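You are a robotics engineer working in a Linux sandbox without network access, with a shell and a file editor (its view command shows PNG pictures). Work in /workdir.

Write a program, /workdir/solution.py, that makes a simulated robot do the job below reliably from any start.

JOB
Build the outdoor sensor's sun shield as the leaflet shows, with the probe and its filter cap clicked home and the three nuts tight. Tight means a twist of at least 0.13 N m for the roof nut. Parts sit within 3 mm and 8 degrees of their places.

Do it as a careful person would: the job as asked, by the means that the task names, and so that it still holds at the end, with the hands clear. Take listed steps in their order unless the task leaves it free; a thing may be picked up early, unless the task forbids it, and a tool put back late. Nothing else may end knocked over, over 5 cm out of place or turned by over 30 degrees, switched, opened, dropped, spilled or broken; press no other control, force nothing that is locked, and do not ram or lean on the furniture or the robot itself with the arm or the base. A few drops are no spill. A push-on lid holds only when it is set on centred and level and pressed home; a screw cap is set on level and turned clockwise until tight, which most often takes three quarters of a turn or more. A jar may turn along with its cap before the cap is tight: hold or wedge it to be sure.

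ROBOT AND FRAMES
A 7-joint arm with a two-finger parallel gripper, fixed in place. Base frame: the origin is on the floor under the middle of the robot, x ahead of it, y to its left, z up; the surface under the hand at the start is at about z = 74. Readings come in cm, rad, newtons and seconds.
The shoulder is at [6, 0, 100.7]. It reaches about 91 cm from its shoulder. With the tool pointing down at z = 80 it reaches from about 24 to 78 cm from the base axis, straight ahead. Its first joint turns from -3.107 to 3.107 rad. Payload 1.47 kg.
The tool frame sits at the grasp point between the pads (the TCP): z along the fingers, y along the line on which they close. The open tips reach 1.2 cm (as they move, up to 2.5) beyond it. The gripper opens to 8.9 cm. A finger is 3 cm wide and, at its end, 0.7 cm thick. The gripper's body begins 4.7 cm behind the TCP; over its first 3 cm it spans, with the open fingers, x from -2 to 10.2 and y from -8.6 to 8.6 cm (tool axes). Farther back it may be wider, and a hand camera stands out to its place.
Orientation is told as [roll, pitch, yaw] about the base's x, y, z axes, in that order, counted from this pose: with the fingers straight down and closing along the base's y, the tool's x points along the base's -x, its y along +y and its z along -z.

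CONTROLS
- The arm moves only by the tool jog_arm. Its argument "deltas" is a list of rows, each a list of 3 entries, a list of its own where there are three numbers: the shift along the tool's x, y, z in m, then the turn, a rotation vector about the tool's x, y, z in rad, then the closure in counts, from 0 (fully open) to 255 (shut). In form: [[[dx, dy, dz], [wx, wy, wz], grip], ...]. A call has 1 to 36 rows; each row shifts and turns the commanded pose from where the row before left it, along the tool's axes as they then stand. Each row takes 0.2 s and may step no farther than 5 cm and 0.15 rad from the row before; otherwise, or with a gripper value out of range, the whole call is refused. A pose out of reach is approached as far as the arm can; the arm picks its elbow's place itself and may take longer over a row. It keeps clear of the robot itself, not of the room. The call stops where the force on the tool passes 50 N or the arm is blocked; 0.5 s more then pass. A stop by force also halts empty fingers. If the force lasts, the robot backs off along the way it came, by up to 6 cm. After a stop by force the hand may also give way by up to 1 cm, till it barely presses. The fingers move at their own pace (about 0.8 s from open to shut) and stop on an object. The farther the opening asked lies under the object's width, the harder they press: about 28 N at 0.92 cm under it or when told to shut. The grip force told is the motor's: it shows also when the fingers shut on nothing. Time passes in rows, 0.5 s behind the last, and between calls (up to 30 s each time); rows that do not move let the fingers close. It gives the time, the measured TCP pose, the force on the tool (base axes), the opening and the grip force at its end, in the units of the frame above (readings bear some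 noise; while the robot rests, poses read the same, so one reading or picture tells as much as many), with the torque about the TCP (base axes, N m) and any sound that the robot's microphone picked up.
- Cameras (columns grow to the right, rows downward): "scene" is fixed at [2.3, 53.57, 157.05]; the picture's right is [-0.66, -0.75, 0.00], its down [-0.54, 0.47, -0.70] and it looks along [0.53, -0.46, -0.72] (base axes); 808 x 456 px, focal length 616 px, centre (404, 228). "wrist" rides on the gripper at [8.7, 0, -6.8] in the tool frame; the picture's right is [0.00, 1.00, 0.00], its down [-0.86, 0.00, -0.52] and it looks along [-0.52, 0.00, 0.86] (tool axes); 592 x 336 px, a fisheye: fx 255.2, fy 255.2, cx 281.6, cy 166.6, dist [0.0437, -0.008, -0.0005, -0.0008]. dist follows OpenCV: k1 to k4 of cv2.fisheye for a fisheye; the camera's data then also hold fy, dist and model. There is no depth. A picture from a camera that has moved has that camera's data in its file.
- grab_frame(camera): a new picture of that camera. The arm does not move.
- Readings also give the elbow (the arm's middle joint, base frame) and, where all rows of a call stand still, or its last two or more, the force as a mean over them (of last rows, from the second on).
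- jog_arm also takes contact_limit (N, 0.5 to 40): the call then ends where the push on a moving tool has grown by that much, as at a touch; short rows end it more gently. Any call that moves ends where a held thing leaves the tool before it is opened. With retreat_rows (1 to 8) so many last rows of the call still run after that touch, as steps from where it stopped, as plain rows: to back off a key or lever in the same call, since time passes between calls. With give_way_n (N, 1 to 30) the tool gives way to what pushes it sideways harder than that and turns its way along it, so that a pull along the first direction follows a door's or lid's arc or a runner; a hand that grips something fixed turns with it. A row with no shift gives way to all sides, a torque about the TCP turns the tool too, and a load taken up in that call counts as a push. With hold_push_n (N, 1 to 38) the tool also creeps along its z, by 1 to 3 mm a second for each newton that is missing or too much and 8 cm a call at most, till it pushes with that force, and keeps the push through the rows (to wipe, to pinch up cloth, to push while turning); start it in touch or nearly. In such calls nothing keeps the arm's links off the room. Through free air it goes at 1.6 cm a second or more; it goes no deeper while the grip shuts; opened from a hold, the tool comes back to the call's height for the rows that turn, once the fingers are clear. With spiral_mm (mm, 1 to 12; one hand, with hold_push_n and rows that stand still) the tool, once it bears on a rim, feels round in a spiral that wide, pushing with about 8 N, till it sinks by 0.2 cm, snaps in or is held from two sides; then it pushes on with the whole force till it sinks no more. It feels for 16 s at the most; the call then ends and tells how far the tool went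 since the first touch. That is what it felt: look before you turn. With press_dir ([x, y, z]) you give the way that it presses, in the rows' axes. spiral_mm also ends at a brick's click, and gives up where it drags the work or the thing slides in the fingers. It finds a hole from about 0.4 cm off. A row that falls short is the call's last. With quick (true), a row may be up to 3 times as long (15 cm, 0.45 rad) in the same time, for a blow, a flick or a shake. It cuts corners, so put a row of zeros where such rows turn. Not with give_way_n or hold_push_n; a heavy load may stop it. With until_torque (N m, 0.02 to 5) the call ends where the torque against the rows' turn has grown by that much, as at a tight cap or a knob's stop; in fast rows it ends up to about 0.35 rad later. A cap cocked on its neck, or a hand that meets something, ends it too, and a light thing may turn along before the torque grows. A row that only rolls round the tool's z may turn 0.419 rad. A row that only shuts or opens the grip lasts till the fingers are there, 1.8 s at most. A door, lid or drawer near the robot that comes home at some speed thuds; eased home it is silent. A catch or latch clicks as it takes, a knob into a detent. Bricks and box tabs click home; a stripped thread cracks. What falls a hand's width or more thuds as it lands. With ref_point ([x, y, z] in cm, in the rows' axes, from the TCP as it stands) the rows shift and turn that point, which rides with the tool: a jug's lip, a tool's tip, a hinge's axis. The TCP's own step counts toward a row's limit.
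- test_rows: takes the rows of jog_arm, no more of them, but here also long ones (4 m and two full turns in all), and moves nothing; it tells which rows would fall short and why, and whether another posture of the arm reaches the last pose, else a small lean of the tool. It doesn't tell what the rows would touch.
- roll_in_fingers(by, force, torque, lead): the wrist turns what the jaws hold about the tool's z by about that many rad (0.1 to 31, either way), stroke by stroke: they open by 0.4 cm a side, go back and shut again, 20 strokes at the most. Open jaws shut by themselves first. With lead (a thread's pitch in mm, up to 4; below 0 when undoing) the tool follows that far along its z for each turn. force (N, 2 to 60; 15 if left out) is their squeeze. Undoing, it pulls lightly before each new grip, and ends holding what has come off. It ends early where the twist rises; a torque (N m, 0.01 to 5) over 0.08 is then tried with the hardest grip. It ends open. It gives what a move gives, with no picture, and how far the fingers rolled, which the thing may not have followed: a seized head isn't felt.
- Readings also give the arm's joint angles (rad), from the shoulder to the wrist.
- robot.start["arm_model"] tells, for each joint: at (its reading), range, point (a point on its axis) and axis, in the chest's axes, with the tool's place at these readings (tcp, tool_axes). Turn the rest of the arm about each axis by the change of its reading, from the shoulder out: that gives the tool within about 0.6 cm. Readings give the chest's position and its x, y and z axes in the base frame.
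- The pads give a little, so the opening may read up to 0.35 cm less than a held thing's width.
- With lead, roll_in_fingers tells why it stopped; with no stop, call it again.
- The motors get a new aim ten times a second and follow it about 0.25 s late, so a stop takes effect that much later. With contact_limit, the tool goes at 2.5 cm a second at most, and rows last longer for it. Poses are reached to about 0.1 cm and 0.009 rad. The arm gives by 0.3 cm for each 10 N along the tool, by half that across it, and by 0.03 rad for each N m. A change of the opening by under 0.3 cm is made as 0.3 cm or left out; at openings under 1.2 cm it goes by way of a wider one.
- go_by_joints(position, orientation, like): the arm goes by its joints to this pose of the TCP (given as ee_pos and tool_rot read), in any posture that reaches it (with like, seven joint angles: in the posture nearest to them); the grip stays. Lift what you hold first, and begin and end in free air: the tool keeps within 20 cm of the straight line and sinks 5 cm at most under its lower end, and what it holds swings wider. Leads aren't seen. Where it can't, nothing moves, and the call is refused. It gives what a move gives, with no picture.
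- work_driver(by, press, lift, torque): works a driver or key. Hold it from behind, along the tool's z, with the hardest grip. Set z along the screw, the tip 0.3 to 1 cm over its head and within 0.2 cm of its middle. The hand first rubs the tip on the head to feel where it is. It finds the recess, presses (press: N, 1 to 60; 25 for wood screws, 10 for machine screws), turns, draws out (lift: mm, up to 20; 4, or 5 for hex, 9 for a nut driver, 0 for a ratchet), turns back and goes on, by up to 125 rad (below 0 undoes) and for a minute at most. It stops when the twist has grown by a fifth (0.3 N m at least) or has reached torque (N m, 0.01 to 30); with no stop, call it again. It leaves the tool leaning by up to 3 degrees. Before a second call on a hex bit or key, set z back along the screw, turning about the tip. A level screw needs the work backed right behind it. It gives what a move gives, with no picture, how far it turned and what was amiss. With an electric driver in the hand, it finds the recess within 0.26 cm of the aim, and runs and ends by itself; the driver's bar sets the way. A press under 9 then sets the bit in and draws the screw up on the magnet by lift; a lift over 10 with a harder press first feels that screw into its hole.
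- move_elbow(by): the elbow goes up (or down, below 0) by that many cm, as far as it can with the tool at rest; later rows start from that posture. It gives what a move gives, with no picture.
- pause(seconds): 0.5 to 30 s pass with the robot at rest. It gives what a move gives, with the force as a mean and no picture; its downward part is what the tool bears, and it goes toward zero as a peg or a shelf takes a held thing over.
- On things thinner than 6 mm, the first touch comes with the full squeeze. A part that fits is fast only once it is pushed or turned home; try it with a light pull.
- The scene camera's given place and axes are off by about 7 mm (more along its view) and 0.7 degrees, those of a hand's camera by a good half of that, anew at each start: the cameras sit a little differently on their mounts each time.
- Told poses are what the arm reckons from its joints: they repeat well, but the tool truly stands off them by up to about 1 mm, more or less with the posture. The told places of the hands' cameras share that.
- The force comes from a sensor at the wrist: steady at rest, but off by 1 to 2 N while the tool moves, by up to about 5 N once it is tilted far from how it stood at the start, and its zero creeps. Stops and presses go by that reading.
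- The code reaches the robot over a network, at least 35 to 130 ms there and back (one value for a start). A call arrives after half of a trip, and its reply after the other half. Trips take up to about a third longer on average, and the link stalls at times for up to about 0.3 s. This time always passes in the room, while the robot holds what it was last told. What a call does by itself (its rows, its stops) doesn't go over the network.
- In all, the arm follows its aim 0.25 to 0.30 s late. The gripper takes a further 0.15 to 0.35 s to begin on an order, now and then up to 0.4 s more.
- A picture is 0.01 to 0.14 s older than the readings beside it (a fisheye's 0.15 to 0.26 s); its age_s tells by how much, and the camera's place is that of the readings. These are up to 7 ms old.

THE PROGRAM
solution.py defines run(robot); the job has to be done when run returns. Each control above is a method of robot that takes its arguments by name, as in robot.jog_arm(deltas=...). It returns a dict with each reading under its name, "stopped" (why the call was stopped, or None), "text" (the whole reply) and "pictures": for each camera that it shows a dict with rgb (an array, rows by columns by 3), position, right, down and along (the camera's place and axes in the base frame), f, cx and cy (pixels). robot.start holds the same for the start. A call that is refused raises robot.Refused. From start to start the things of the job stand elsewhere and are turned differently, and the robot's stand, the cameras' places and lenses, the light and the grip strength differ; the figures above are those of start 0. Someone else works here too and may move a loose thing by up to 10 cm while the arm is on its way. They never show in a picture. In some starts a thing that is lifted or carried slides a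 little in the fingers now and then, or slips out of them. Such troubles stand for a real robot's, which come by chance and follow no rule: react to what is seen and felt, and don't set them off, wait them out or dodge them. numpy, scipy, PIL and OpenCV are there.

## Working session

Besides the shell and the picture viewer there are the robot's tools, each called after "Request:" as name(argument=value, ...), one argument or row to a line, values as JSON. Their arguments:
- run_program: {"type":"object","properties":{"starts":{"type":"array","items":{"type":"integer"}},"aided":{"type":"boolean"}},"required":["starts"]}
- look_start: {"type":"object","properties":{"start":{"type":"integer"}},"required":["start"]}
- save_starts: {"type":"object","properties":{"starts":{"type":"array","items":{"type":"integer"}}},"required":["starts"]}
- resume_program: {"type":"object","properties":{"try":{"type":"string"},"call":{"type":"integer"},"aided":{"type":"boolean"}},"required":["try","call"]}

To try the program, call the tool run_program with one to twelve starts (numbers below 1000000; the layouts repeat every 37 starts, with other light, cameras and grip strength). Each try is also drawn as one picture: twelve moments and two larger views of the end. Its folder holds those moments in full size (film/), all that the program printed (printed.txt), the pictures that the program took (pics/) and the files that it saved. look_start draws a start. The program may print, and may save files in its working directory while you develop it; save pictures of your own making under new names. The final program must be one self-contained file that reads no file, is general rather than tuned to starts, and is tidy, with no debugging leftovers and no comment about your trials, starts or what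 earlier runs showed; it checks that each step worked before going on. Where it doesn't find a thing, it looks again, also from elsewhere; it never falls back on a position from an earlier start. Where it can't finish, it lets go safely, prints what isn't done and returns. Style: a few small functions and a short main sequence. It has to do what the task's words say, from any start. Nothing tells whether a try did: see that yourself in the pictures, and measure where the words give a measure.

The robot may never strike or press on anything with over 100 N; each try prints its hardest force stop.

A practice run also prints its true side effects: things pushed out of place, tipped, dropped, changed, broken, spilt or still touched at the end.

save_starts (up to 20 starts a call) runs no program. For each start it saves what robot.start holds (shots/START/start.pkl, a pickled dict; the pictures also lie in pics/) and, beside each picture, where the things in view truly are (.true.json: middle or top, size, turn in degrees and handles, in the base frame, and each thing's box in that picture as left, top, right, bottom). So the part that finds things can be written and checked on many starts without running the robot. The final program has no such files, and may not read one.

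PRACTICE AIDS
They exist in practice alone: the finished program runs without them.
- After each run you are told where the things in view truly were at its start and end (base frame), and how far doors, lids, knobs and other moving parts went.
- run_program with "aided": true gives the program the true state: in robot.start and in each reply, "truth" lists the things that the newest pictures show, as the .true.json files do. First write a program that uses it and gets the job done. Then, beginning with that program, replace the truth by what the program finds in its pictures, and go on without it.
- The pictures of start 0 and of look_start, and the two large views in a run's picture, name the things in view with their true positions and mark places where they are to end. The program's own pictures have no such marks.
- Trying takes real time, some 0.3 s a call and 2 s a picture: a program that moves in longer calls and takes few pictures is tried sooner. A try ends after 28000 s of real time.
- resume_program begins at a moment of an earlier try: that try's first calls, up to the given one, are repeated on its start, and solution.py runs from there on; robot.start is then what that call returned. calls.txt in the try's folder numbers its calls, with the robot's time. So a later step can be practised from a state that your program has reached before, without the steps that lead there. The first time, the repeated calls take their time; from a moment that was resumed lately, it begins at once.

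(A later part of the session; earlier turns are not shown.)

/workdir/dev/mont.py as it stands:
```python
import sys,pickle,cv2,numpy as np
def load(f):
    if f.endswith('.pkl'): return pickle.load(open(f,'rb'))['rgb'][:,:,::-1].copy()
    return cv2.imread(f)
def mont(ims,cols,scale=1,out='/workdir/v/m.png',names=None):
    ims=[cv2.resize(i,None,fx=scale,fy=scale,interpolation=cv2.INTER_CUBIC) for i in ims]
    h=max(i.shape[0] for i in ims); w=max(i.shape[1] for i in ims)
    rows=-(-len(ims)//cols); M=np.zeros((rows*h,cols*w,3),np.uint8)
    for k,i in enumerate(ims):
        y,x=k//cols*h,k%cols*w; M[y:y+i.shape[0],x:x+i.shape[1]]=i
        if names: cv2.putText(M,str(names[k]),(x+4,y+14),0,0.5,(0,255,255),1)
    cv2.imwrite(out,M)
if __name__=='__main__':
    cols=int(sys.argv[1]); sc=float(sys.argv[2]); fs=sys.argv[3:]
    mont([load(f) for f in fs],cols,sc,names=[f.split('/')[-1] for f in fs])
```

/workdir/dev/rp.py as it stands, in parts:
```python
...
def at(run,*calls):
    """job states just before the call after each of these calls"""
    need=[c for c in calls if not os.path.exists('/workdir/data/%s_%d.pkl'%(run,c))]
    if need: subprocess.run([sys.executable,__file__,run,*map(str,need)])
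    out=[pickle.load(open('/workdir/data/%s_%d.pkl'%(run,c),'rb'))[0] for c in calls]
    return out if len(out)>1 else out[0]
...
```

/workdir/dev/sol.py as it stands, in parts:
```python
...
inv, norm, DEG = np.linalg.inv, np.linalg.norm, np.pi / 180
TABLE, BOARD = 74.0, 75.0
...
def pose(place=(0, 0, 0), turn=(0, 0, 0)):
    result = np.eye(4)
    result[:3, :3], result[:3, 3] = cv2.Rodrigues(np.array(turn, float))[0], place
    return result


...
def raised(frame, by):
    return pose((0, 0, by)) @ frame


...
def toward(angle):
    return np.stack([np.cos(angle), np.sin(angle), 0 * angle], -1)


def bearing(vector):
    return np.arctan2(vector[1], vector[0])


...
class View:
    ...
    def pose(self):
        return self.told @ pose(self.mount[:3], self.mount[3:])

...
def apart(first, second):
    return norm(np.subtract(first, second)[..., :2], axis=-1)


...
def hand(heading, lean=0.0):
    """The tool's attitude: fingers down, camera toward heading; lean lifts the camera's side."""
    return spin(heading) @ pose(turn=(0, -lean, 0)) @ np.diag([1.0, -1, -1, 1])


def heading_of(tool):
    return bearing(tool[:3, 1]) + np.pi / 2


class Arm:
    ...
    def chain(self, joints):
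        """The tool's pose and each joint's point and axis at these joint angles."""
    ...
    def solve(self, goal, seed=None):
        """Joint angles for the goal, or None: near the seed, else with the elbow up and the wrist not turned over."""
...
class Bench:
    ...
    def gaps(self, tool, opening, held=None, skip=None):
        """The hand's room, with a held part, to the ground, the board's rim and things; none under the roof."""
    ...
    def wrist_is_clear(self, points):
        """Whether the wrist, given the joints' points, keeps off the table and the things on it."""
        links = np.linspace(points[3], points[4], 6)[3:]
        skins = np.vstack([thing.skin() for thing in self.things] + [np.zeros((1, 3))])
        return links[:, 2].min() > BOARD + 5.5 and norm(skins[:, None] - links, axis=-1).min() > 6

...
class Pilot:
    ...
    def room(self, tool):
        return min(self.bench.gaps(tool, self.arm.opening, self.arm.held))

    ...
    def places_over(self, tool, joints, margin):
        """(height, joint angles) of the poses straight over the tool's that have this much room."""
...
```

View /workdir/runs/024_start5/film.png

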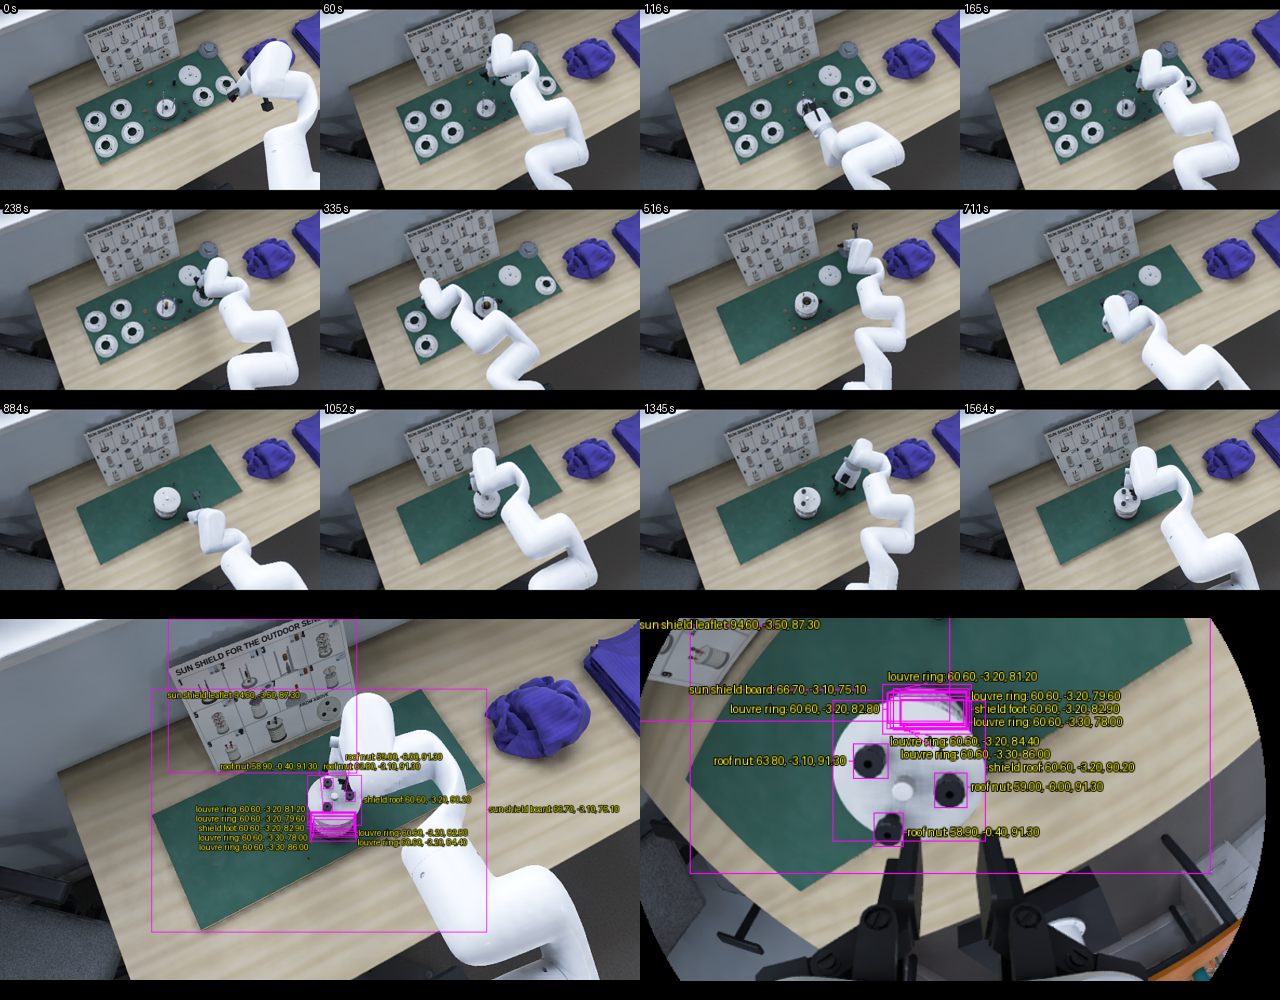

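```bash
cd /workdir; wc -l src/*; cat src/f_*.py
```

```text
  195 src/a_geom.py
  126 src/b_vision.py
  291 src/c_find.py
  161 src/d_arm.py
  163 src/e_bench.py
  103 src/f_grasp.py
  424 src/g_job.py
 1463 total


# ---------------------------------------------------------------- ways to hold a part

Grasp = collections.namedtuple('Grasp', 'cost tool opening width detours')
HEADINGS = np.arange(0, 360, 15) * DEG
LAYING = ((0, 0), (0, 1.1), (0, -1.1), (15, -0.6), (22, -0.45), (30, -0.3), (45, 0), (58, 0.2))


def pinch(point, heading, lean, along, down, width):
    """The tool pose whose lowest pad corner lies along toward the heading and down below the point."""
    corner = np.array([-1.5 * np.sign(lean), 0, tip_reach(width)])
    return pose(point + along * toward(heading) - (0, 0, down)) @ hand(heading, lean * DEG) @ pose(-corner)


def disc_holds(disc):
    """Louvres by the collar, with the fingers clear of the holes, and the roof by its knob."""
    piece = disc.pieces[0]
    point, width = np.array([0, 0, piece.heights[-2] + 0.13]), 2 * piece.radii[-1]
    for heading in THIRDS + 60 * DEG:
        yield disc.pose @ pinch(point, heading, 0, 0 if disc.kind == 'roof' else -0.8, 0, width), width, 0
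    outward = bearing(disc.middle) - bearing(disc.pose[:3, 0])
    for turn, lean in itertools.product((0, -20, 20, -45, 45), (15, 25, 35, 45, 55)):
        along = np.tan(lean * DEG) * 0.3 - 0.3 / np.tan(lean * DEG)
        tool = pinch(point, outward + turn * DEG, lean, max(along, -0.6), 0, width)
        yield disc.pose @ tool, width, 1 + lean / 100 + abs(turn) / 300


def lying_holds(part):
    """Leaning toward the part's top, so that a quarter turn sets it upright; else from above, to lay it anew."""
    width, down, top = 2 * part.radius, part.radius - 0.15, bearing(part.axis)
    point = carry(part.pose, (0, 0, {'nut': 1.65, 'probe': 3.9}.get(part.kind, part.height / 2)))
    for heading in (top, top + np.pi)[:1 + part.either_way]:
        if part.kind == 'nut':
            yield pinch(point, heading, -30, 1.12, down, width), width, 1
        else:
            yield pinch(point, heading, -30, 0.58 * down, down, width), width, 0
    for heading, (lean, along) in itertools.product((top, top + np.pi), LAYING):
        detours = 2 + lean / 200 + abs(along) / 20
        yield pinch(point, heading, lean, along, down, width), width, detours
        yield pinch(part.middle, heading + np.pi / 2, lean, along, down, part.height), part.height, detours + 0.2


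def standing_holds(part):
    """From above, except what goes between the rods or has to be turned over: that from the side."""
    width, top, upright = 2 * part.radius, part.middle + (0, 0, part.height / 2), part.axis[2] > 0
    for heading in HEADINGS:
        if part.kind == 'probe':
            yield pinch(top, heading, 62, -0.55, 4.1, width), width, 0
            continue
        if part.kind == 'sleeve' or part.kind == 'nut' and upright:
            depths = (1.1, 0.6) if part.kind == 'sleeve' else (0.75,)
            for lean, aside, down in itertools.product((0, -12, -24), (0, 0.8, -0.8), depths):
                tool = pose(top - (0, 0, down)) @ hand(heading, lean * DEG) @ pose((aside, 0, -tip_reach(width)))
                yield tool, width, abs(lean) / 200 + abs(aside) / 15 + 0.2 * (depths[0] - down)
            continue
        yield pinch(top, heading, 0, 0, 0.75, width), width, 3
        if not upright:
            yield pinch(top, heading, 65, -0.1, part.height - 0.15, width), width, 2
        elif part.kind == 'cap':
            yield pinch(top, heading, 62, -0.55, part.height - 0.15, width), width, 0


def grasps(bench, part, direct=False):
    """The ways to take the part. detours counts how often it has to be put down before it can be fitted."""
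    holds = (disc_holds if part.kind in DISCS else lying_holds if part.lying else standing_holds)(part)
    holds = [hold for hold in holds if not direct or hold[2] < 1]
    for (tool, width, detours), spare in itertools.product(holds, (1.6, 0.7)):
        awkward = abs(wrap(heading_of(tool) - bearing(part.middle))) / 10 + 0.3 / spare
        failures = sum(norm((tool - failed)[:3] * (3, 3, 3, 1)) < 3 for failed in bench.failed)
        cost = 3 * detours + 2 * failures + awkward + bench.crowding(tool, width + spare, part)
        yield Grasp(cost, tool, width + spare, width, int(detours))


def upright_lean(held):
    """The lean of the hand at which the held part stands upright."""
    return np.arctan2(held.axis[0], -held.axis[2])


def as_gripped(part, tool):
    """The part in the tool frame, once the pads have centred and squared it."""
    held = Thing(part.kind, inv(tool) @ part.pose)
    if part.either_way:
        held.point_along((0, 0, -1))
    if part.kind not in DISCS and abs(held.axis[1]) < 0.7:
        held.pose = pose(held.middle) @ inv(hand(0, upright_lean(held))) @ pose(-held.pieces[0].middle)
    held.pose[1, 3] -= held.middle[1]
    return held


def settings(held, spot):
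    """(cost, tool pose, the part at rest) for the ways to put the held part down on the spot."""
    across, upright = abs(held.axis[1]) > 0.7, upright_lean(held)
    turns = (0,) if held.kind in DISCS else (90, -90) if held.kind == 'probe' else (0, 90, -90)
    for heading, lean in itertools.product(HEADINGS[::2], [0] if across else wrap(upright + np.array(turns) * DEG)):
        if -37 * DEG < lean < 67 * DEG:
            tool = hand(heading, lean)
            part = Thing(held.kind, tool @ held.pose)
            tool = pose(spot - (*part.middle[:2], part.skin()[:, 2].min() if part.lying else part.pose[2, 3])) @ tool
            pads = carry(tool, [(side, 0, tip_reach(2 * held.radius)) for side in (-1.5, 1.5)])
            fall = max(spot[2] + 0.1 - pads[:, 2].min(), 0)
            if fall < (1.3 if part.lying else 0.15):
                yield fall + abs(lean) / 10, raised(tool, fall), Thing(held.kind, tool @ held.pose)
```

```bash
cd /workdir; cat src/e_*.py
```

```text
# ---------------------------------------------------------------- the bench and the ways over it

class Bench:
    """What is known of the table: the board, the loose parts, the pegs and the holder that are fixed to it,
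    the foot with what is built on it, and the poses at which a grasp failed."""

    def __init__(self, frame, half):
        self.frame, self.half = frame, half
        self.loose, self.fixed, self.built, self.failed = [], [], [], []

    @property
    def things(self):
        return self.loose + self.fixed + self.built

    def surface(self, points):
        return np.where(np.all(np.abs(carry(inv(self.frame), points)[..., :2]) < self.half, -1), BOARD, TABLE)

    def beyond(self, points):
        """How far the points lie outside the work area: the board and the table beside and before it."""
        x, y, _ = np.moveaxis(carry(inv(self.frame), points), -1, 0)
        return np.max([x - self.half[0] + 0.5, np.abs(y) - self.half[1] - 4, -x - self.half[0] - 20], 0)

    def headroom(self, points):
        """The least height of the points over the ground, which is taken to rise behind and beside the board."""
        x, y, _ = carry(inv(self.frame), points).T
        bank = np.maximum(1.8 * (x - self.half[0] - 2), np.minimum(2 * (np.abs(y) - self.half[1] - 4), 13))
        return np.min(points[:, 2] - np.maximum(self.surface(points), TABLE + bank))

    def rim_near(self, point):
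        near = np.clip(carry(inv(self.frame), point)[:2] + np.arange(-6, 6, 0.3)[:, None], -self.half, self.half)
        sides = [np.where(np.arange(2) == k, side * self.half, near) for k in range(2) for side in (-1, 1)]
        return carry(self.frame, np.pad(np.vstack(sides), ((0, 0), (0, 1)), constant_values=-0.1))

    def gaps(self, tool, opening, held=None, skip=None):
        """The hand's room, with a held part, to the ground, the board's rim and things; none under the roof."""
        boxes = hand_boxes(opening)
        corners = carry(tool, [corner for box in boxes for corner in itertools.product(*box.T)])
        corners[32:, 2] -= 0.7
        rooms = [self.headroom(np.vstack([corners, carry(tool, held.skin())]) if held else corners)]
        skins = [thing.skin() for thing in self.things if thing is not skip and apart(thing.middle, tool[:3, 3]) < 28]
        skins += [carry(roof.pose, circle(roof.radius, -drop, 48))
                  for roof in self.built if roof.kind == 'roof' for drop in range(1, 12, 2)]
        for points in (self.rim_near(tool[:3, 3]), np.vstack(skins + [np.zeros((1, 3))])):
            local = carry(inv(tool), points)[:, None]
            rooms.append(norm(np.maximum(np.maximum(boxes[:, 0] - local, local - boxes[:, 1]), 0), axis=-1).min())
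            if held:
                solid = Piece([(held.radius, 0), (held.radius, held.height)])
                rooms[-1] = min(rooms[-1], solid.gap(carry(inv(tool @ held.pose), points)).min())
        return rooms

    def crowding(self, tool, opening, skip=None):
        """A cost that grows as the hand comes near things; infinite where it would touch."""
        ground, rim, things = self.gaps(tool, opening, skip=skip)
        return 0.15 / rim + 0.6 / things if ground > 0.08 and rim > 0.15 and things > 0.2 else np.inf

    def wrist_is_clear(self, points):
        """Whether the wrist, given the joints' points, keeps off the table and the things on it."""
        links = np.linspace(points[3], points[4], 6)[3:]
        skins = np.vstack([thing.skin() for thing in self.things] + [np.zeros((1, 3))])
        return links[:, 2].min() > BOARD + 5.5 and norm(skins[:, None] - links, axis=-1).min() > 6

    def hides(self, point, eye):
        """Whether the foot, with what is built on it, stands between the point and the eye."""
        sight = np.linspace(point, eye, 30)
        return any(np.any((apart(sight, foot.middle) < 6.5) & (sight[:, 2] < BOARD + ROD_TOP))
                   for foot in self.built[:1] if apart(point, foot.middle) > 6)

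    def free_spots(self, near, radius):
        """Places on the board, within easy reach, that have room for a part of this radius; the best first."""
        spots = carry(self.frame, level_grid(0, 40, 2)).reshape(-1, 3)
        spots = spots[np.all(np.abs(carry(inv(self.frame), spots)[:, :2]) < self.half - max(radius, 4.5) - 1, -1)]
        room = np.min([apart(spots, thing.middle) - thing.radius - 3 * (thing.kind == 'foot')
                       for thing in self.things], 0) - radius
        cost = apart(spots, near) / 12 - np.minimum(room, 3 if radius > 3 else 7) + np.maximum(apart(spots, 0) - 66, 0)
        cost[room < 0.8] = np.inf
        while cost.min() < np.inf:
            yield spots[cost.argmin()]
            cost[apart(spots, spots[cost.argmin()]) < 6] = np.inf

    def take_stock(self, views, centre, span):
        """Replaces what was known around the centre by what the views show there."""
        seen = [thing for thing in self.loose if apart(thing.middle, centre) < span - 1
                and any(view.sees(thing.middle[None], self.built)[0] for view in views)]
        kept = [thing for thing in self.loose if thing not in seen]
        found = find_discs(views, centre, span, self)
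        found += find_small(views, centre, span, self, kept + self.fixed + found)
        self.loose = found + [thing for thing in kept
                              if all(apart(thing.middle, new.middle) > max(thing.radius, new.radius) for new in found)]


class Pilot:
    """Brings the hand over the bench without touching anything."""

    def __init__(self, arm, bench):
        self.arm, self.bench = arm, bench

    def reachable(self, options, lift=4):
        """Yields, cheapest first, those (cost, tool pose, ...) options that the arm can take up and leave upward."""
        for option in sorted((option for option in options if option[0] < np.inf), key=lambda option: option[0]):
            joints = self.arm.solve(option[1])
            if (joints is not None and self.bench.wrist_is_clear(self.arm.chain(joints)[1])
                    and self.arm.solve(raised(option[1], lift), joints) is not None):
                yield option

    def room(self, tool):
        return min(self.bench.gaps(tool, self.arm.opening, self.arm.held))

    def swing_is_clear(self, start, end, margin):
        """Whether the hand has this much room all the way, and keeps as near the straight line as the robot demands."""
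        chains = list(map(self.arm.chain, np.linspace(start, end, 3 + int(np.abs(end - start).max() / 0.06))))
        places = np.array([tool[:3, 3] for tool, _, _ in chains])
        return (norm(places - np.linspace(places[0], places[-1], len(places)), axis=-1).max() < 17
                and all(self.room(tool) > margin and self.bench.wrist_is_clear(points) for tool, points, _ in chains))

    def places_over(self, tool, joints, margin):
        """(height, joint angles) of the poses straight over the tool's that have this much room."""
        for height in (0, 3, 6, 10, 15, 21, 27):
            joints = self.arm.solve(raised(tool, height), joints)
            if joints is None:
                break
            if self.room(raised(tool, height)) > margin:
                yield height, joints

    def way_to(self, tool, above):
        """A clear way to so far above this pose: how far to rise, the joints to swing to, how far to come down.

        Where the wrist passes through its straight position the hand may stray, so it gets more room if it can.
        """
        arm, joints = self.arm, self.arm.solve(tool)
        for margin, stray in () if joints is None else ((4 if arm.held else 2, 7), (1.5, 2)):
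            ways = itertools.product(self.places_over(arm.aim, arm.joints, margin),
                                     self.places_over(raised(tool, above), joints, margin))
            for (lift, start), (drop, end) in sorted(ways, key=lambda way: np.hypot(way[0][0], way[1][0])):
                if self.swing_is_clear(start, end, margin + stray * (start[5] * end[5] < 0.03)):
                    return lift, end, drop
        return None

    def travel(self, tool, above=0.0, detour=True):
        """Goes to so far above this pose, if need be by way of a place high up; tells whether it got there."""
        arm, goal, way = self.arm, raised(tool, above), self.way_to(tool, above)
        if way is None:
            heading = bearing(arm.pose[:3, 3]); note('detour', detour)
            high = pose(min(apart(arm.pose[:3, 3], 0), 55) * toward(heading) + (0, 0, BOARD + 30)) @ hand(heading)
            return detour and self.travel(high, 0, False) and self.travel(tool, above, False)
        lift, joints, drop = way
        return ((not lift or arm.rise(lift)) and arm.swing(raised(goal, drop), joints)
                and (not drop or arm.slide(goal, contact_limit=8)))

    def view_of(self, point, distance, heading, unlike=None):
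        """Looks at the point from about this heading; from another side than the unlike view, if given."""
        options = []
        for turn, lean, far in itertools.product(np.arange(-150, 181, 30) * DEG, (0, 20, 40, 55), (1, 1.3, 1.7)):
            attitude = hand(heading + turn, lean * DEG)
            eye = point - carry(attitude, (-0.36, 0, 0.933)) * distance * far
            tool = pose(eye) @ attitude @ pose((-8.7, 0, 6.8))
            alike = 0 if unlike is None else max(0, 0.6 - norm(unit(eye - point) - unit(unlike.eye - point)))
            options.append((abs(turn) / 3 + lean / 40 + 2 * far + 2 * self.bench.hides(point, eye) + 5 * alike, tool))
        for tool in itertools.islice((tool for _, tool in self.reachable(options, 8) if self.room(tool) > 2.2), 4):
            if self.travel(tool):
                break
        return self.arm.look()
```

```bash
cd /workdir; cat src/d_*.py; sed -n 95,195p src/a_geom.py
```

```text
# ---------------------------------------------------------------- the arm

def hand(heading, lean=0.0):
    """The tool's attitude: fingers down, camera toward heading; lean lifts the camera's side."""
    return spin(heading) @ pose(turn=(0, -lean, 0)) @ np.diag([1.0, -1, -1, 1])


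def heading_of(tool):
    return bearing(tool[:3, 1]) + np.pi / 2


class Arm:
    """The robot's controls in terms of poses.

    aim is the commanded pose and pose the measured one; held is the part in the fingers, with
    its pose in the tool frame; load is the force and the torque on the tool.
    """

    def __init__(self, robot):
        self.robot, self.mount, self.closure, self.held, self.clicks = robot, np.zeros(6), 0, None, 0
        model, chest = robot.start['arm_model'], robot.start['chest position']
        self.zero, self.limits = np.array(model['at']), np.array(model['range'])
        self.points, self.axes = np.add(model['point'], chest), unit(np.array(model['axis']))
        self.end = pose(np.add(model['tcp'], chest))
        self.end[:3, :3] = Rotation.from_matrix(np.transpose(model['tool_axes'])).as_matrix()
        self.read(robot.start)

    def read(self, reply, aim=None):
        """Takes in a reply and tells whether the call ran to its end."""
        self.reply, self.joints, self.opening = reply, np.array(reply['joint angles']), reply['width']
        self.load = np.r_[reply['ft_force'], reply['moment']]
        self.clicks += 'snap' in str(reply.get('heard'))
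        self.pose = pose(reply['ee_pos'], Rotation.from_euler('xyz', reply['tool_rot']).as_rotvec()) @ hand(np.pi)
        whole = not reply['stopped'] and not any(name.startswith('out of reach') for name in reply)
        self.aim = aim if whole and aim is not None else self.pose
        if self.held and self.opening < 0.4:
            self.held = None
            raise Retry('it slipped out of the fingers')
        return whole

    def chain(self, joints):
        """The tool's pose and each joint's point and axis at these joint angles."""
        frame, points, axes = np.eye(4), [], []
        for point, axis, angle in zip(self.points, self.axes, joints - self.zero):
            points.append(carry(frame, point)), axes.append(frame[:3, :3] @ axis)
            step = pose(point, axis * angle)
            step[:3, 3] -= step[:3, :3] @ point
            frame = frame @ step
        return frame @ self.end, np.array(points), np.array(axes)

    def descend(self, goal, joints, limits, ease):
        """Joint angles for the goal, sought from these on within the limits, or None; ease pulls them toward zero."""
        for count in range(45):
            tool, points, axes = self.chain(joints)
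            error = np.r_[(goal - tool)[:3, 3] / 30, turn_of(goal @ inv(tool))]
            slopes = np.vstack([np.cross(axes, tool[:3, 3] - points).T / 30, axes.T])
            undo = slopes.T @ inv(slopes @ slopes.T + 1e-3 * np.eye(6))
            step = undo @ error - (np.eye(7) - undo @ slopes) @ (joints * ease) * (count < 30)
            joints = np.clip(joints + step / max(1, np.abs(step).max() / 0.5), *limits.T)
            if np.abs(step).max() < 1e-3 and norm(error) < 2e-3:
                break
        return joints if norm(error) < 3e-3 else None

    def solve(self, goal, seed=None):
        """Joint angles for the goal, or None: near the seed, else with the elbow up and the wrist not turned over."""
        if norm(goal[:3, 3] - 24.7 * goal[:3, 2] - self.points[1]) > 73:
            return None
        if seed is not None:
            return self.descend(goal, seed, self.limits + (0.05, -0.05), 0)
        swing, found = bearing(goal[:3, 3] - 20 * goal[:3, 2] - self.points[0]), []
        limits, twist = self.limits + (0.15, -0.15), np.array([0, 0, 0.3, 0, 0.1, 0, 0])
        limits[3, 0], limits[4], limits[6] = 0.4, (-1.7, 1.7), (-9, 9)
        for wrist in ((0, 0.8), (0, -0.6), (1.5, 0.8), (-1.5, 0.8)):
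            joints = self.descend(goal, np.array([swing, 0.2, 0, 1.9, *wrist, 0]), limits, twist)
            if joints is not None and abs(wrap(joints[6])) < self.limits[6, 1] - 0.27:
                found.append(np.r_[joints[:6], wrap(joints[6])])
                if np.abs(found[-1]) @ twist < 0.2:
                    break
        return min(found, key=lambda joints: np.abs(joints) @ twist, default=None)

    def follow(self, path, **stops):
        """Moves the tool through these poses, one a row, and tells whether it got to the last."""
        steps = [inv(start) @ end for start, end in zip([self.aim, *path], path)]
        rows = [[(step[:3, 3] / 100).tolist(), turn_of(step).tolist(), self.closure] for step in steps]
        return all(self.read(self.robot.jog_arm(deltas=rows[k:k + 36], **stops), path[:k + 36][-1])
                   for k in range(0, len(rows), 36))

    def sweep(self, start, end, count):
        """The tool's poses while the joints turn evenly from start to end."""
        return [self.chain(joints)[0] for joints in np.linspace(start, end, count)]

    def swing(self, goal, joints):
        """Goes to the goal by turning all joints evenly; where the robot refuses that, by rows along the same way."""
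        angles = Rotation.from_rotvec(turn_of(goal @ hand(np.pi).T)).as_euler('xyz')
        try:
            return self.read(self.robot.go_by_joints(position=goal[:3, 3].tolist(), orientation=angles.tolist(),
                                                     like=joints.tolist()), goal)
        except self.robot.Refused:
            steps = [inv(start) @ end for start, end in itertools.pairwise(self.sweep(self.joints, joints, 21))]
            count = int(20 * max(max(norm(step[:3, 3]) / 3, norm(turn_of(step)) / 0.11) for step in steps)) + 2
            return self.follow(self.sweep(self.joints, joints, count)[1:] + [goal])

    def slide(self, goal, step=2.0, **stops):
        """Moves the tool along a straight line, step cm a row, and tells whether it got there."""
        shift, turn = (goal - self.aim)[:3, 3], turn_of(inv(self.aim) @ goal)
        shares = np.linspace(0, 1, int(max(norm(shift) / step, norm(turn) / 0.14)) + 2)[1:]
        return self.follow([pose(shift * share) @ self.aim @ pose(turn=turn * share) for share in shares], **stops)

    def rise(self, by, step=2.0, **stops):
        return self.slide(raised(self.aim, by), step, **stops)

    def is_over(self, tool):
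        return norm(turn_of(inv(self.pose) @ tool)) < 0.15 and apart(self.pose[:3, 3], tool[:3, 3]) < 0.7

    def creep(self, goal):
        """Comes down on the goal in short moves, each making good what the one before fell short; ends at a touch."""
        rest = self.load[:3]
        for left in (0.5, 0.2, 0, 0, 0):
            if left or apart(goal[:3, 3], self.pose[:3, 3]) > 0.025 or abs(goal[2, 3] - self.pose[2, 3]) > 0.1:
                free = self.slide(raised(goal, left) @ inv(self.pose) @ self.aim, 0.3, contact_limit=5)
                if not free or norm(self.load[:3] - rest) > 3.5:
                    break
        return norm((goal - self.pose)[:3, 3]) < 0.25

    def press(self, force, depth):
        """Presses straight down, harder and harder, until it clicks or has the force or the depth; then eases off."""
        rest, clicks, start, slack = self.load[2], self.clicks, self.pose, self.aim
        while self.clicks == clicks and self.load[2] - rest < force and start[2, 3] - self.pose[2, 3] < depth:
            plumb = raised(start, self.pose[2, 3] - start[2, 3] - 0.22)
            if not self.slide(plumb @ inv(self.pose) @ self.aim, 0.1):
                break
        self.slide(raised(slack, self.pose[2, 3] - start[2, 3]), 0.3)
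        for _ in range(3):
            if abs(self.load[2] - rest) > 2.5:
                self.rise((self.load[2] - rest) / 28, 0.3)

    def let_down(self, floor, step):
        """Lowers the tool to this height, yielding to what pushes it aside or twists it; tells whether it got there."""
        rest, touched = self.load, False
        for _ in range(14):
            push, left = self.load - rest, self.pose[2, 3] - floor
            if left < 0.15 or push[2] > 8:
                break
            if touched or norm(push[:3]) > 2:
                aside = 0.05 * unit(push[:2]) * (norm(push[:2]) > 0.7)
                twist = 0.008 * np.sign(push[5]) * (abs(push[5]) > 0.04)
                self.slide(pose((*aside, -0.18)) @ about(self.aim[:3, 3], (0, 0, twist)) @ self.aim, 0.1)
                touched = False
            else:
                touched = not self.rise(-left, step, contact_limit=5)
        return self.pose[2, 3] - floor < 0.25

    def grip(self, opening):
        self.closure, self.held = int(np.clip(round(255 * (1 - opening / 8.89)), 0, 255)), None
        self.rise(0)

    def look(self):
        picture = self.robot.grab_frame(camera='wrist')['pictures']['wrist']
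        return View(picture, self.mount, self.pose, self.opening)
        points, tangents = [], []
        for radius, height in circles:
            angles = np.linspace(0, 2 * np.pi, 16 + int(12 * radius), endpoint=False)
            points.append(radius * toward(angles) + (0, 0, height))
            tangents.append(toward(angles + np.pi / 2))
        away = eye - self.at
        for k in np.flatnonzero((np.diff(self.radii) == 0) & (self.radii[1:] < norm(away[:2]))):
            heights = np.arange(self.heights[k] + 0.15, self.heights[k + 1] - 0.1, 0.15)
            for side in (-1, 1):
                angle = bearing(away) + side * np.arccos(self.radii[k] / norm(away[:2]))
                points.append(self.radii[k] * toward(angle) + np.outer(heights, (0, 0, 1)))
                tangents.append(np.tile((0, 0, 1), (len(heights), 1)))
        return np.vstack(points) + self.at, np.vstack(tangents)

    def skin(self):
        heights = np.arange(self.heights[0], self.heights[-1], 0.6)
        circles = [*zip(self.radii, self.heights), *zip(np.interp(heights, self.heights, self.radii), heights)]
        return self.at + np.vstack([radius * toward(np.linspace(0, 2 * np.pi, 6 + int(7 * radius), endpoint=False))
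                                    + (0, 0, height) for radius, height in circles])


def three(outline):
    return [Piece(outline, at=ROD_CIRCLE * toward(angle)) for angle in THIRDS]


LOUVRE = [(5.4, 0.24), (4.0, 1.6), (2.43, 1.6), (2.43, 2.4)]
SHAPES = {
    'foot': [Piece([(5.7, 0), (5.7, 1.2), (4.59, 1.2), (4.59, 1.78), (0.93, 1.78), (0.93, 3.0)]),
             *three([(0.235, 1.8), (0.235, ROD_TOP - 0.08), (0.165, ROD_TOP)])],
    'ring': [Piece(LOUVRE, 2.11), *three([(0.3, 1.6)])],
    'shut louvre': [Piece(LOUVRE), *three([(0.3, 1.6)])],
    'roof': [Piece([(6.0, 0.2), (5.0, 1.2), (0.78, 1.2), (0.78, 2.32)]), *three([(0.3, 1.2)])],
    'probe': [Piece([(0.17, 0), (0.39, 0.28), (0.39, 1), (0.69, 1), (0.69, 5), (0.47, 5), (0.47, 5.97), (0.31, 6.2)])],
    'cap': [Piece([(0.8, 0), (0.8, 2.1), (0.7, 2.2)])],
    'sleeve': [Piece([(0.6, 0), (0.6, 1.8)], 0.37)],
    'nut': [Piece([(0.62, 0), (0.62, 1.1), (0.99, 1.1), (0.99, 2.19)], 0.27)],
    'holder': [Piece([(0.89, -0.2), (0.89, 1.0)])],
    'peg': [Piece([(0.25, 0), (0.25, 0.8)])],
}
SKINS = {kind: np.vstack([piece.skin() for piece in pieces]) for kind, pieces in SHAPES.items()}
DISCS = ('foot', 'ring', 'shut louvre', 'roof')


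class Thing:
    """A part with its pose. Of a sleeve, and of a cap until its mouth is seen, either end may be the top."""

    def __init__(self, kind, frame):
        self.kind, self.pose, self.pieces = kind, frame, SHAPES[kind]
        self.either_way = kind == 'sleeve'

    @property
    def radius(self):
        return self.pieces[0].radii.max()

    @property
    def height(self):
        return self.pieces[0].heights[-1]

    @property
    def middle(self):
        return carry(self.pose, self.pieces[0].middle)

    @property
    def axis(self):
        return self.pose[:3, 2]

    @property
    def lying(self):
        return abs(self.axis[2]) < 0.7

    def skin(self):
        return carry(self.pose, SKINS[self.kind])

    def point_along(self, direction):
        """Takes the end that points in this direction for the top."""
        self.either_way = self.kind == 'sleeve'
        if self.axis @ direction < 0:
            self.pose = self.pose @ pose((0, 0, self.height), (np.pi, 0, 0))


def move(things, motion):
    for thing in things:
        thing.pose = motion @ thing.pose


def tip_reach(opening):
    """How far the fingertips stand beyond the TCP."""
    return np.sqrt(30.25 - (opening / 2 - 0.9) ** 2) - 3.0


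def hand_boxes(opening):
    """Lower and upper corners, in the tool frame, of boxes around the fingers, the body and the camera."""
    tip, inner = tip_reach(opening), opening / 2
    boxes = []
    for half, thickness, back, front in ((1.5, 0.75, tip - 1.6, tip), (1.5, 1.25, tip - 3.8, tip - 1.6),
                                         (1.9, 3.2, -4.7, tip - 3.8)):
        boxes += [[(-half, inner, back), (half, inner + thickness, front)],
                  [(-half, -inner - thickness, back), (half, -inner, front)]]
    wide = max(5.2, inner + 4.15)
    return np.array(boxes + [[(-2.3, -wide, -7.7), (2.7, wide, -4.67)], [(-4.7, -5.0, -20), (4.7, 5.0, -7.7)],
                             [(2.2, -2.3, -9.3), (10.2, 2.3, -4.7)]])
```

```bash
cd /workdir; grep -n '== step 15' runs/024_start11/log.txt; awk '/== step 15/{f=1} f' runs/024_start11/log.txt | cut -c1-170 | head -60
```

```text
882:== step 15 nut cpu 202
== step 15 nut cpu 202
#639 jog follow<travel t1422 105843 [59.28, -6.85, 103.14] F [0.0, -0.5, -0.2] w 2.55  
#640 go_ travel<view_of<find<hover t1424 105849 [54.01, -20.87, 91.73] F [0.4, -1.1, -0.1] w 2.55  
#641 jog follow<travel<view_of t1427 105857 [53.98, -20.88, 85.67] F [0.2, -1.2, -0.2] w 2.55  
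#642 pic view_of<find<hover<pick
#643 jog follow<travel t1429 105906 [53.94, -20.83, 91.69] F [0.4, -1.2, -0.4] w 2.55  
#644 go_ travel<view_of<find<hover t1432 105914 [49.49, -21.68, 83.84] F [0.6, -2.7, -0.6] w 2.55  
#645 jog follow<travel<view_of t1434 105919 [49.54, -21.73, 80.82] F [0.6, -2.4, -0.6] w 2.55  
#646 pic view_of<find<hover<pick
   > refit nut [ 59.27 -19.77  76.09] 0.51 0.91
   > grasp 5.11 0 False 225.0
#647 jog follow<grip t1437 105930 [49.54, -21.75, 80.84] F [0.6, -2.4, -0.4] w 3.56  
   > detour True
   > detour False
   > grasp 5.22 0 False -45.0
   > detour True
   > detour False
   > grasp 6.9 0 False 270.0
   > detour True
   > detour False
   > grasp 7.11 0 False 225.0
   > detour True
   > detour False
   > grasp 7.22 0 False -45.0
   > detour True
   > detour False
   > grasp 8.9 0 False 270.0
   > detour True
   > detour False
   > grasp 9.11 0 False 225.0
   > detour True
   > detour False
   !! nut: the hand does not get over it; looking again
#648 jog follow<travel t1458 110035 [49.53, -21.72, 83.8] F [0.6, -2.5, -0.7] w 3.56  
#649 go_ travel<view_of<survey<take_stock t1461 110041 [61.93, -9.91, 105.66] F [0.6, -1.1, -0.3] w 3.56  
#650 pic view_of<survey<take_stock<build
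#651 go_ travel<view_of<survey<take_stock t1463 110047 [62.03, 6.11, 103.56] F [0.4, -0.9, -0.2] w 3.56  
#652 pic view_of<survey<take_stock<build
#653 go_ travel<view_of<survey<take_stock t1467 110057 [66.12, 0.75, 98.01] F [-0.1, -0.5, 0.0] w 3.56  
#654 pic view_of<survey<take_stock<build
#655 go_ travel<view_of<survey<take_stock t1472 110113 [65.94, -20.54, 98.07] F [-0.1, -0.3, 0.0] w 3.56  
#656 pic view_of<survey<take_stock<build
#657 go_ travel<view_of<survey<take_stock t1476 110123 [61.66, -25.83, 103.62] F [1.0, -1.1, 0.1] w 3.56  
#658 pic view_of<survey<take_stock<build
#659 go_ travel<view_of<look_at_foot<take_stock t1486 110153 [61.62, -9.93, 102.27] F [-0.2, -0.4, 0.4] w 3.56  
#660 pic view_of<look_at_foot<take_stock<build
   > stock [60.8  -9.76 76.33] -0.19
#661 go_ travel<view_of<find<hover t1492 110212 [54.09, -20.91, 91.76] F [0.7, -1.3, 0.3] w 3.56  
#662 jog follow<travel<view_of t1495 110220 [54.05, -20.8, 85.67] F [0.5, -1.2, 0.0] w 3.56  
#663 pic view_of<find<hover<pick
#664 jog follow<travel t1498 110228 [54.08, -20.83, 91.72] F [0.7, -1.1, -0.3] w 3.56  
#665 go_ travel<view_of<find<hover t1501 110237 [49.64, -21.76, 83.87] F [0.6, -2.4, -0.7] w 3.56  
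#666 jog follow<travel<view_of t1502 110241 [49.6, -21.74, 80.87] F [0.8, -2.5, -0.5] w 3.56  
#667 pic view_of<find<hover<pick
   > refit nut [ 59.31 -19.76  76.09] 0.57 0.91
   > grasp 9.2 0 False -45.0
   > detour True
   > detour False
   > grasp 10.9 0 False 270.0
   > detour True
```

```bash
cd /workdir; cat dev/rp.py; cat > dev/t60.py <<'E'
from h import *
import rp
job=rp.at('024_start11',647)
arm,pilot=job.arm,job.pilot
print(arm.joints,arm.limits.T)
print('room',pilot.bench.gaps(arm.aim,arm.opening))
j=arm.joints
for h in (0,3,6,10,15,21):
    j=arm.solve(raised(arm.aim,h),j); print(h,j,pilot.bench.gaps(raised(arm.aim,h),arm.opening), None if j is None else pilot.bench.wrist_is_clear(arm.chain(j)[1]))
    if j is None: break
E
cd dev; time python3 t60.py
```

```text
"""rp.until(run, call, code): replays a run with the code that made it up to a call; caches and gives (job, step). Pickled classes resolve to the CURRENT sol."""
import sys,pickle,importlib.util,os,subprocess,glob
sys.path.insert(0,'/workdir/dev')
from rec import load
def snap(run,calls):
    spec=importlib.util.spec_from_file_location('sol','/workdir/old/sol%s.py'%run[:3]); sol=importlib.util.module_from_spec(spec); sys.modules['sol']=sol; spec.loader.exec_module(sol)
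    class Stop(BaseException): pass
    R=load(run); sts=sorted(glob.glob('/workdir/runs/%s/state*'%run)); calls=sorted(calls)
    class Replay:
        class Refused(Exception): pass
        def __init__(s): s.start=R[0][2]; s.n=0
        def __getattr__(s,name):
            def call(**k):
                if s.n in calls: save(s.n)
                if s.n>=calls[-1]: raise Stop
                s.n+=1; nm,_,o=R[s.n]; assert nm==name,(s.n,nm,name)
                if isinstance(o,str): raise s.Refused(o)
                return o
            return call
    def save(n):
        job.arm.robot=None; pickle.dump((job,k),open('/workdir/data/%s_%d.pkl'%(run,n),'wb')); job.arm.robot=r
    r=Replay(); sol.print=lambda *a:None
    job,k,r.n,_=[s for s in (pickle.load(open(f,'rb')) for f in sts) if s[2]<=calls[0]][-1]; job.arm.robot=r; first=k
    try:
        for k,st in list(enumerate(sol.leaflet()))[first:]:
            if k>first: job.arm.rise(0)
            job.build(*st)
    except Stop: pass
    except Exception as e: print(run,r.n,repr(e)); save(r.n)
def at(run,*calls):
    """job states just before the call after each of these calls"""
    need=[c for c in calls if not os.path.exists('/workdir/data/%s_%d.pkl'%(run,c))]
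    if need: subprocess.run([sys.executable,__file__,run,*map(str,need)])
    out=[pickle.load(open('/workdir/data/%s_%d.pkl'%(run,c),'rb'))[0] for c in calls]
    return out if len(out)>1 else out[0]
if __name__=='__main__': snap(sys.argv[1],list(map(int,sys.argv[2:])))
[-0.916  0.62  -0.038  2.363 -1.26  -0.922  0.194] [[-3.054 -2.025 -3.054 -0.052 -3.054 -1.658 -3.054]
 [ 3.054  2.059  3.054  3.159  3.054  3.107  3.054]]
room [np.float64(4.21536813460709), np.float64(3.31591668262354), np.float64(6.715845052383939)]
0 [-0.916  0.62  -0.038  2.364 -1.258 -0.924  0.192] [np.float64(4.21536813460709), np.float64(3.31591668262354), np.float64(6.715845052383939)] True
3 [-0.922  0.526 -0.04   2.371 -1.332 -0.9    0.298] [np.float64(7.21536813460709), np.float64(6.315656122189006), np.float64(6.683330584540035)] True
6 [-0.925  0.439 -0.043  2.363 -1.416 -0.881  0.419] [np.float64(10.21536813460709), np.float64(9.315563378636098), np.float64(6.7165786354815715)] True
10 [-0.923  0.333 -0.048  2.331 -1.537 -0.868  0.598] [np.float64(14.21536813460709), np.float64(13.315504727130794), np.float64(6.849195117118978)] True
15 [-0.912  0.222 -0.058  2.26  -1.691 -0.873  0.835] [np.float64(19.21536813460709), np.float64(18.315467438324177), np.float64(9.092202263827621)] True
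21 [-0.89   0.125 -0.069  2.137 -1.863 -0.908  1.114] [np.float64(25.21536813460709), np.float64(24.315442934472703), np.float64(12.881902673406493)] True
real	0m20.544s
user	0m20.229s
sys	0m0.531s
```

```bash
cd /workdir; cat > dev/t60.py <<'E'
from h import *
import rp
job=rp.at('024_start11',647)
arm,pilot=job.arm,job.pilot
heading = bearing(arm.pose[:3, 3])
high = pose(min(apart(arm.pose[:3, 3], 0), 55) * toward(heading) + (0, 0, BOARD + 30)) @ hand(heading)
print(heading_of(arm.pose)/DEG, np.arcsin(arm.pose[2,0])/DEG)
je=arm.solve(high); print(je)
for (l,s) in pilot.places_over(arm.aim,arm.joints,2):
  for d,e in list(pilot.places_over(high,je,2))[::3]:
    ch=list(map(arm.chain,np.linspace(s,e,30))); P=np.array([t[:3,3] for t,_,_ in ch])
    print(l,d,'dev %.1f'%norm(P-np.linspace(P[0],P[-1],30),axis=-1).max(),'room %.1f'%min(pilot.room(t) for t,_,_ in ch),all(pilot.bench.wrist_is_clear(p) for _,p,_ in ch))
E
cd dev; time python3 t60.py; cd ..; grep -c follow'<swing' runs/024_start*/log.txt;  grep -c 'REFUSED' runs/024_start*/log.txt | tr '\n' ' '; grep -c 'detour' runs/024_start*/log.txt | tr '\n' ' '
```

```text
11.49311245202491 54.88935677353285
[-0.467  0.025  0.004  1.774 -0.     1.343 -0.05 ]
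0 0 dev 18.6 room 2.5 True
0 10 dev 23.0 room 2.5 True
3 0 dev 18.8 room 5.6 True
3 10 dev 23.1 room 5.6 True
6 0 dev 19.0 room 6.7 True
6 10 dev 23.3 room 6.7 True
10 0 dev 19.6 room 6.8 True
10 10 dev 23.7 room 6.8 True
15 0 dev 20.6 room 9.1 True
15 10 dev 24.5 room 9.1 True
21 0 dev 22.0 room 12.9 True
21 10 dev 25.7 room 12.9 True
27 0 dev 23.7 room 15.1 True
27 10 dev 27.1 room 17.6 True
runs/024_start11/log.txt:0
runs/024_start12/log.txt:0
runs/024_start19/log.txt:0
runs/024_start21/log.txt:0
runs/024_start23/log.txt:0
runs/024_start24/log.txt:0
runs/024_start25/log.txt:0
runs/024_start30/log.txt:0
runs/024_start32/log.txt:0
runs/024_start34/log.txt:0
runs/024_start5/log.txt:0
runs/024_start6/log.txt:0
runs/024_start11/log.txt:1 runs/024_start12/log.txt:1 runs/024_start19/log.txt:3 runs/024_start21/log.txt:1 runs/024_start23/log.txt:1 runs/024_start24/log.txt:2 runs/024_start25/log.txt:3 runs/024_start30/log.txt:4 runs/024_start32/log.txt:1 runs/024_start34/log.txt:0 runs/024_start5/log.txt:2 runs/024_start6/log.txt:1 runs/024_start11/log.txt:254 runs/024_start12/log.txt:2 runs/024_start19/log.txt:2 runs/024_start21/log.txt:5 runs/024_start23/log.txt:0 runs/024_start24/log.txt:0 runs/024_start25/log.txt:41 runs/024_start30/log.txt:3 runs/024_start32/log.txt:0 runs/024_start34/log.txt:4 runs/024_start5/log.txt:2 runs/024_start6/log.txt:38 
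real	0m1.712s
user	0m1.626s
sys	0m0.275s
```

```bash
cd /workdir; for s in 6 12 21 24 25 30 32 34 11; do echo "--- $s"; grep -B3 -E '!!.*(slipped|not where)' runs/024_start$s/log.txt | cut -c1-210 | grep -v '^--' ; done
```

```text
--- 6
#429 pic pick<build<run<<module>
   > held False 0.59 [-0.04  0.04  0.  ] 0.0 0.59 [0.   0.03 0.05] 0.0
#430 jog follow<travel t703 093217 [55.47, 4.83, 89.1] F [-0.2, -0.7, 0.1] w 0.0 stopped in row 4: the held thing left the tool; the commanded pose is  
   !! sleeve: it slipped out of the fingers; looking again
--- 12
   > held False 0.6 [ 0.04 -0.06  0.18] 0.09 0.6 [ 0.04 -0.06  0.18] 0.18
#544 jog follow<travel t863 094533 [59.7, -30.32, 93.0] F [-0.2, 0.9, -0.5] w 1.56  
#545 go_ travel<approach<thread_on<set_on t865 094540 [55.56, -16.56, 103.65] F [1.5, 3.3, 4.6] w 0.0 the held thing left the tool; the commanded pose is now the measured o {'heard': 'thud'}
   !! roof: it slipped out of the fingers; looking again
--- 21
#77 jog follow<travel<hover t157 085139 [75.06, -20.61, 81.52] F [-0.1, 0.2, 0.1] w 3.17  
#78 pic hover<pick<build<run
   > refit cap [ 75.25 -20.34  75.79] 0.0 -1.0
   !! cap: it is not where it was; looking again
#576 pic pick<build<run<<module>
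   > held False 0.63 [ 0.   -0.07  0.  ] 0.01 0.62 [ 0.01 -0.06  0.  ] 0.01
#577 jog follow<travel t974 094902 [47.65, -20.31, 88.22] F [-0.2, 0.0, -0.2] w 0.0 stopped in row 3: the held thing left the tool; the commanded pose is  
   !! nut: it slipped out of the fingers; looking again
--- 24
   > held False 0.7 [ 0.04 -0.09 -0.01] 0.12 0.71 [ 0.04 -0.09 -0.01] 0.13
#158 jog follow<travel t289 090106 [53.85, 9.08, 96.72] F [-0.1, -0.1, -0.6] w 2.27 stopped in row 8: the held thing left the tool; the commanded pose is  {'heard': 'thud'}
#159 jog follow<travel t290 090110 [53.81, 9.04, 99.7] F [-0.5, 0.1, -0.3] w 0.0  
   !! ring: it slipped out of the fingers; looking again
#612 pic pick<build<run<<module>
   > held False 0.41 [-0.03  0.01  0.  ] 0.01 0.41 [-0.    0.    0.02] 0.01
#613 jog follow<travel t1210 103309 [60.78, -20.57, 94.92] F [-0.1, 0.9, 0.6] w 0.0 stopped in row 7: the held thing left the tool; the commanded pose is  {'heard': 'thud'}
   !! nut: it slipped out of the fingers; looking again
--- 25
   > mouth 0.51 0.98
#89 jog follow<travel t160 085220 [76.68, -13.0, 85.0] F [0.5, 0.2, -0.2] w 1.6  
#90 go_ travel<put_down<build<run t163 085236 [71.12, -12.33, 83.03] F [0.2, 0.0, -0.2] w 0.0 the held thing left the tool; the commanded pose is now the measured o 
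   !! cap: it slipped out of the fingers; looking again
#765 pic pick<build<run<<module>
   > held False 0.48 [-0.07  0.03  0.  ] 0.01 0.46 [-0.    0.02  0.04] 0.01
#766 jog follow<travel t1598 111412 [54.9, -30.61, 103.68] F [1.2, -0.2, 0.9] w 0.0 stopped in row 11: the held thing left the tool; the commanded pose is {'heard': 'thud'}
   !! nut: it slipped out of the fingers; looking again
--- 30
#461 jog follow<creep<pick t758 093837 [65.69, 5.48, 78.15] F [-0.5, -0.3, -0.4] w 2.75  
#462 jog follow<grip t760 093841 [65.7, 5.48, 78.17] F [-0.2, -0.6, 0.0] w 1.21  
#463 jog follow<pick t762 093846 [65.7, 5.43, 79.68] F [0.0, 0.5, -0.4] w 0.0 stopped in row 4: the held thing left the tool; the commanded pose is  
   !! sleeve: it slipped out of the fingers; looking again
--- 32
   > held False 0.64 [-0.01  0.05  0.11] 0.06 0.64 [-0.01  0.04  0.11] 0.08
#341 jog follow<travel t554 092147 [54.09, -35.52, 89.06] F [0.9, -0.8, -0.4] w 3.66 stopped in row 4: the held thing left the tool; the commanded pose is  
#342 jog follow<travel t556 092154 [54.07, -35.54, 95.06] F [0.8, 0.0, 0.0] w 0.0  
   !! shut louvre: it slipped out of the fingers; looking again
--- 34
#486 go_ travel<hover<pick<build t801 093918 [66.76, -23.32, 82.29] F [0.4, -0.2, -0.2] w 3.2  
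#487 pic hover<pick<build<run
   > refit roof [ 66.79 -23.39  76.21] 0.08 -0.95
   !! roof: it is not where it was; looking again
--- 11
#200 go_ travel<hover<pick<build t349 090553 [70.9, 10.42, 82.44] F [0.0, 0.0, 0.5] w 6.47  
#201 pic hover<pick<build<run
   > refit ring [71.67 10.12 76.28] 0.08 -0.73
   !! ring: it is not where it was; looking again
```

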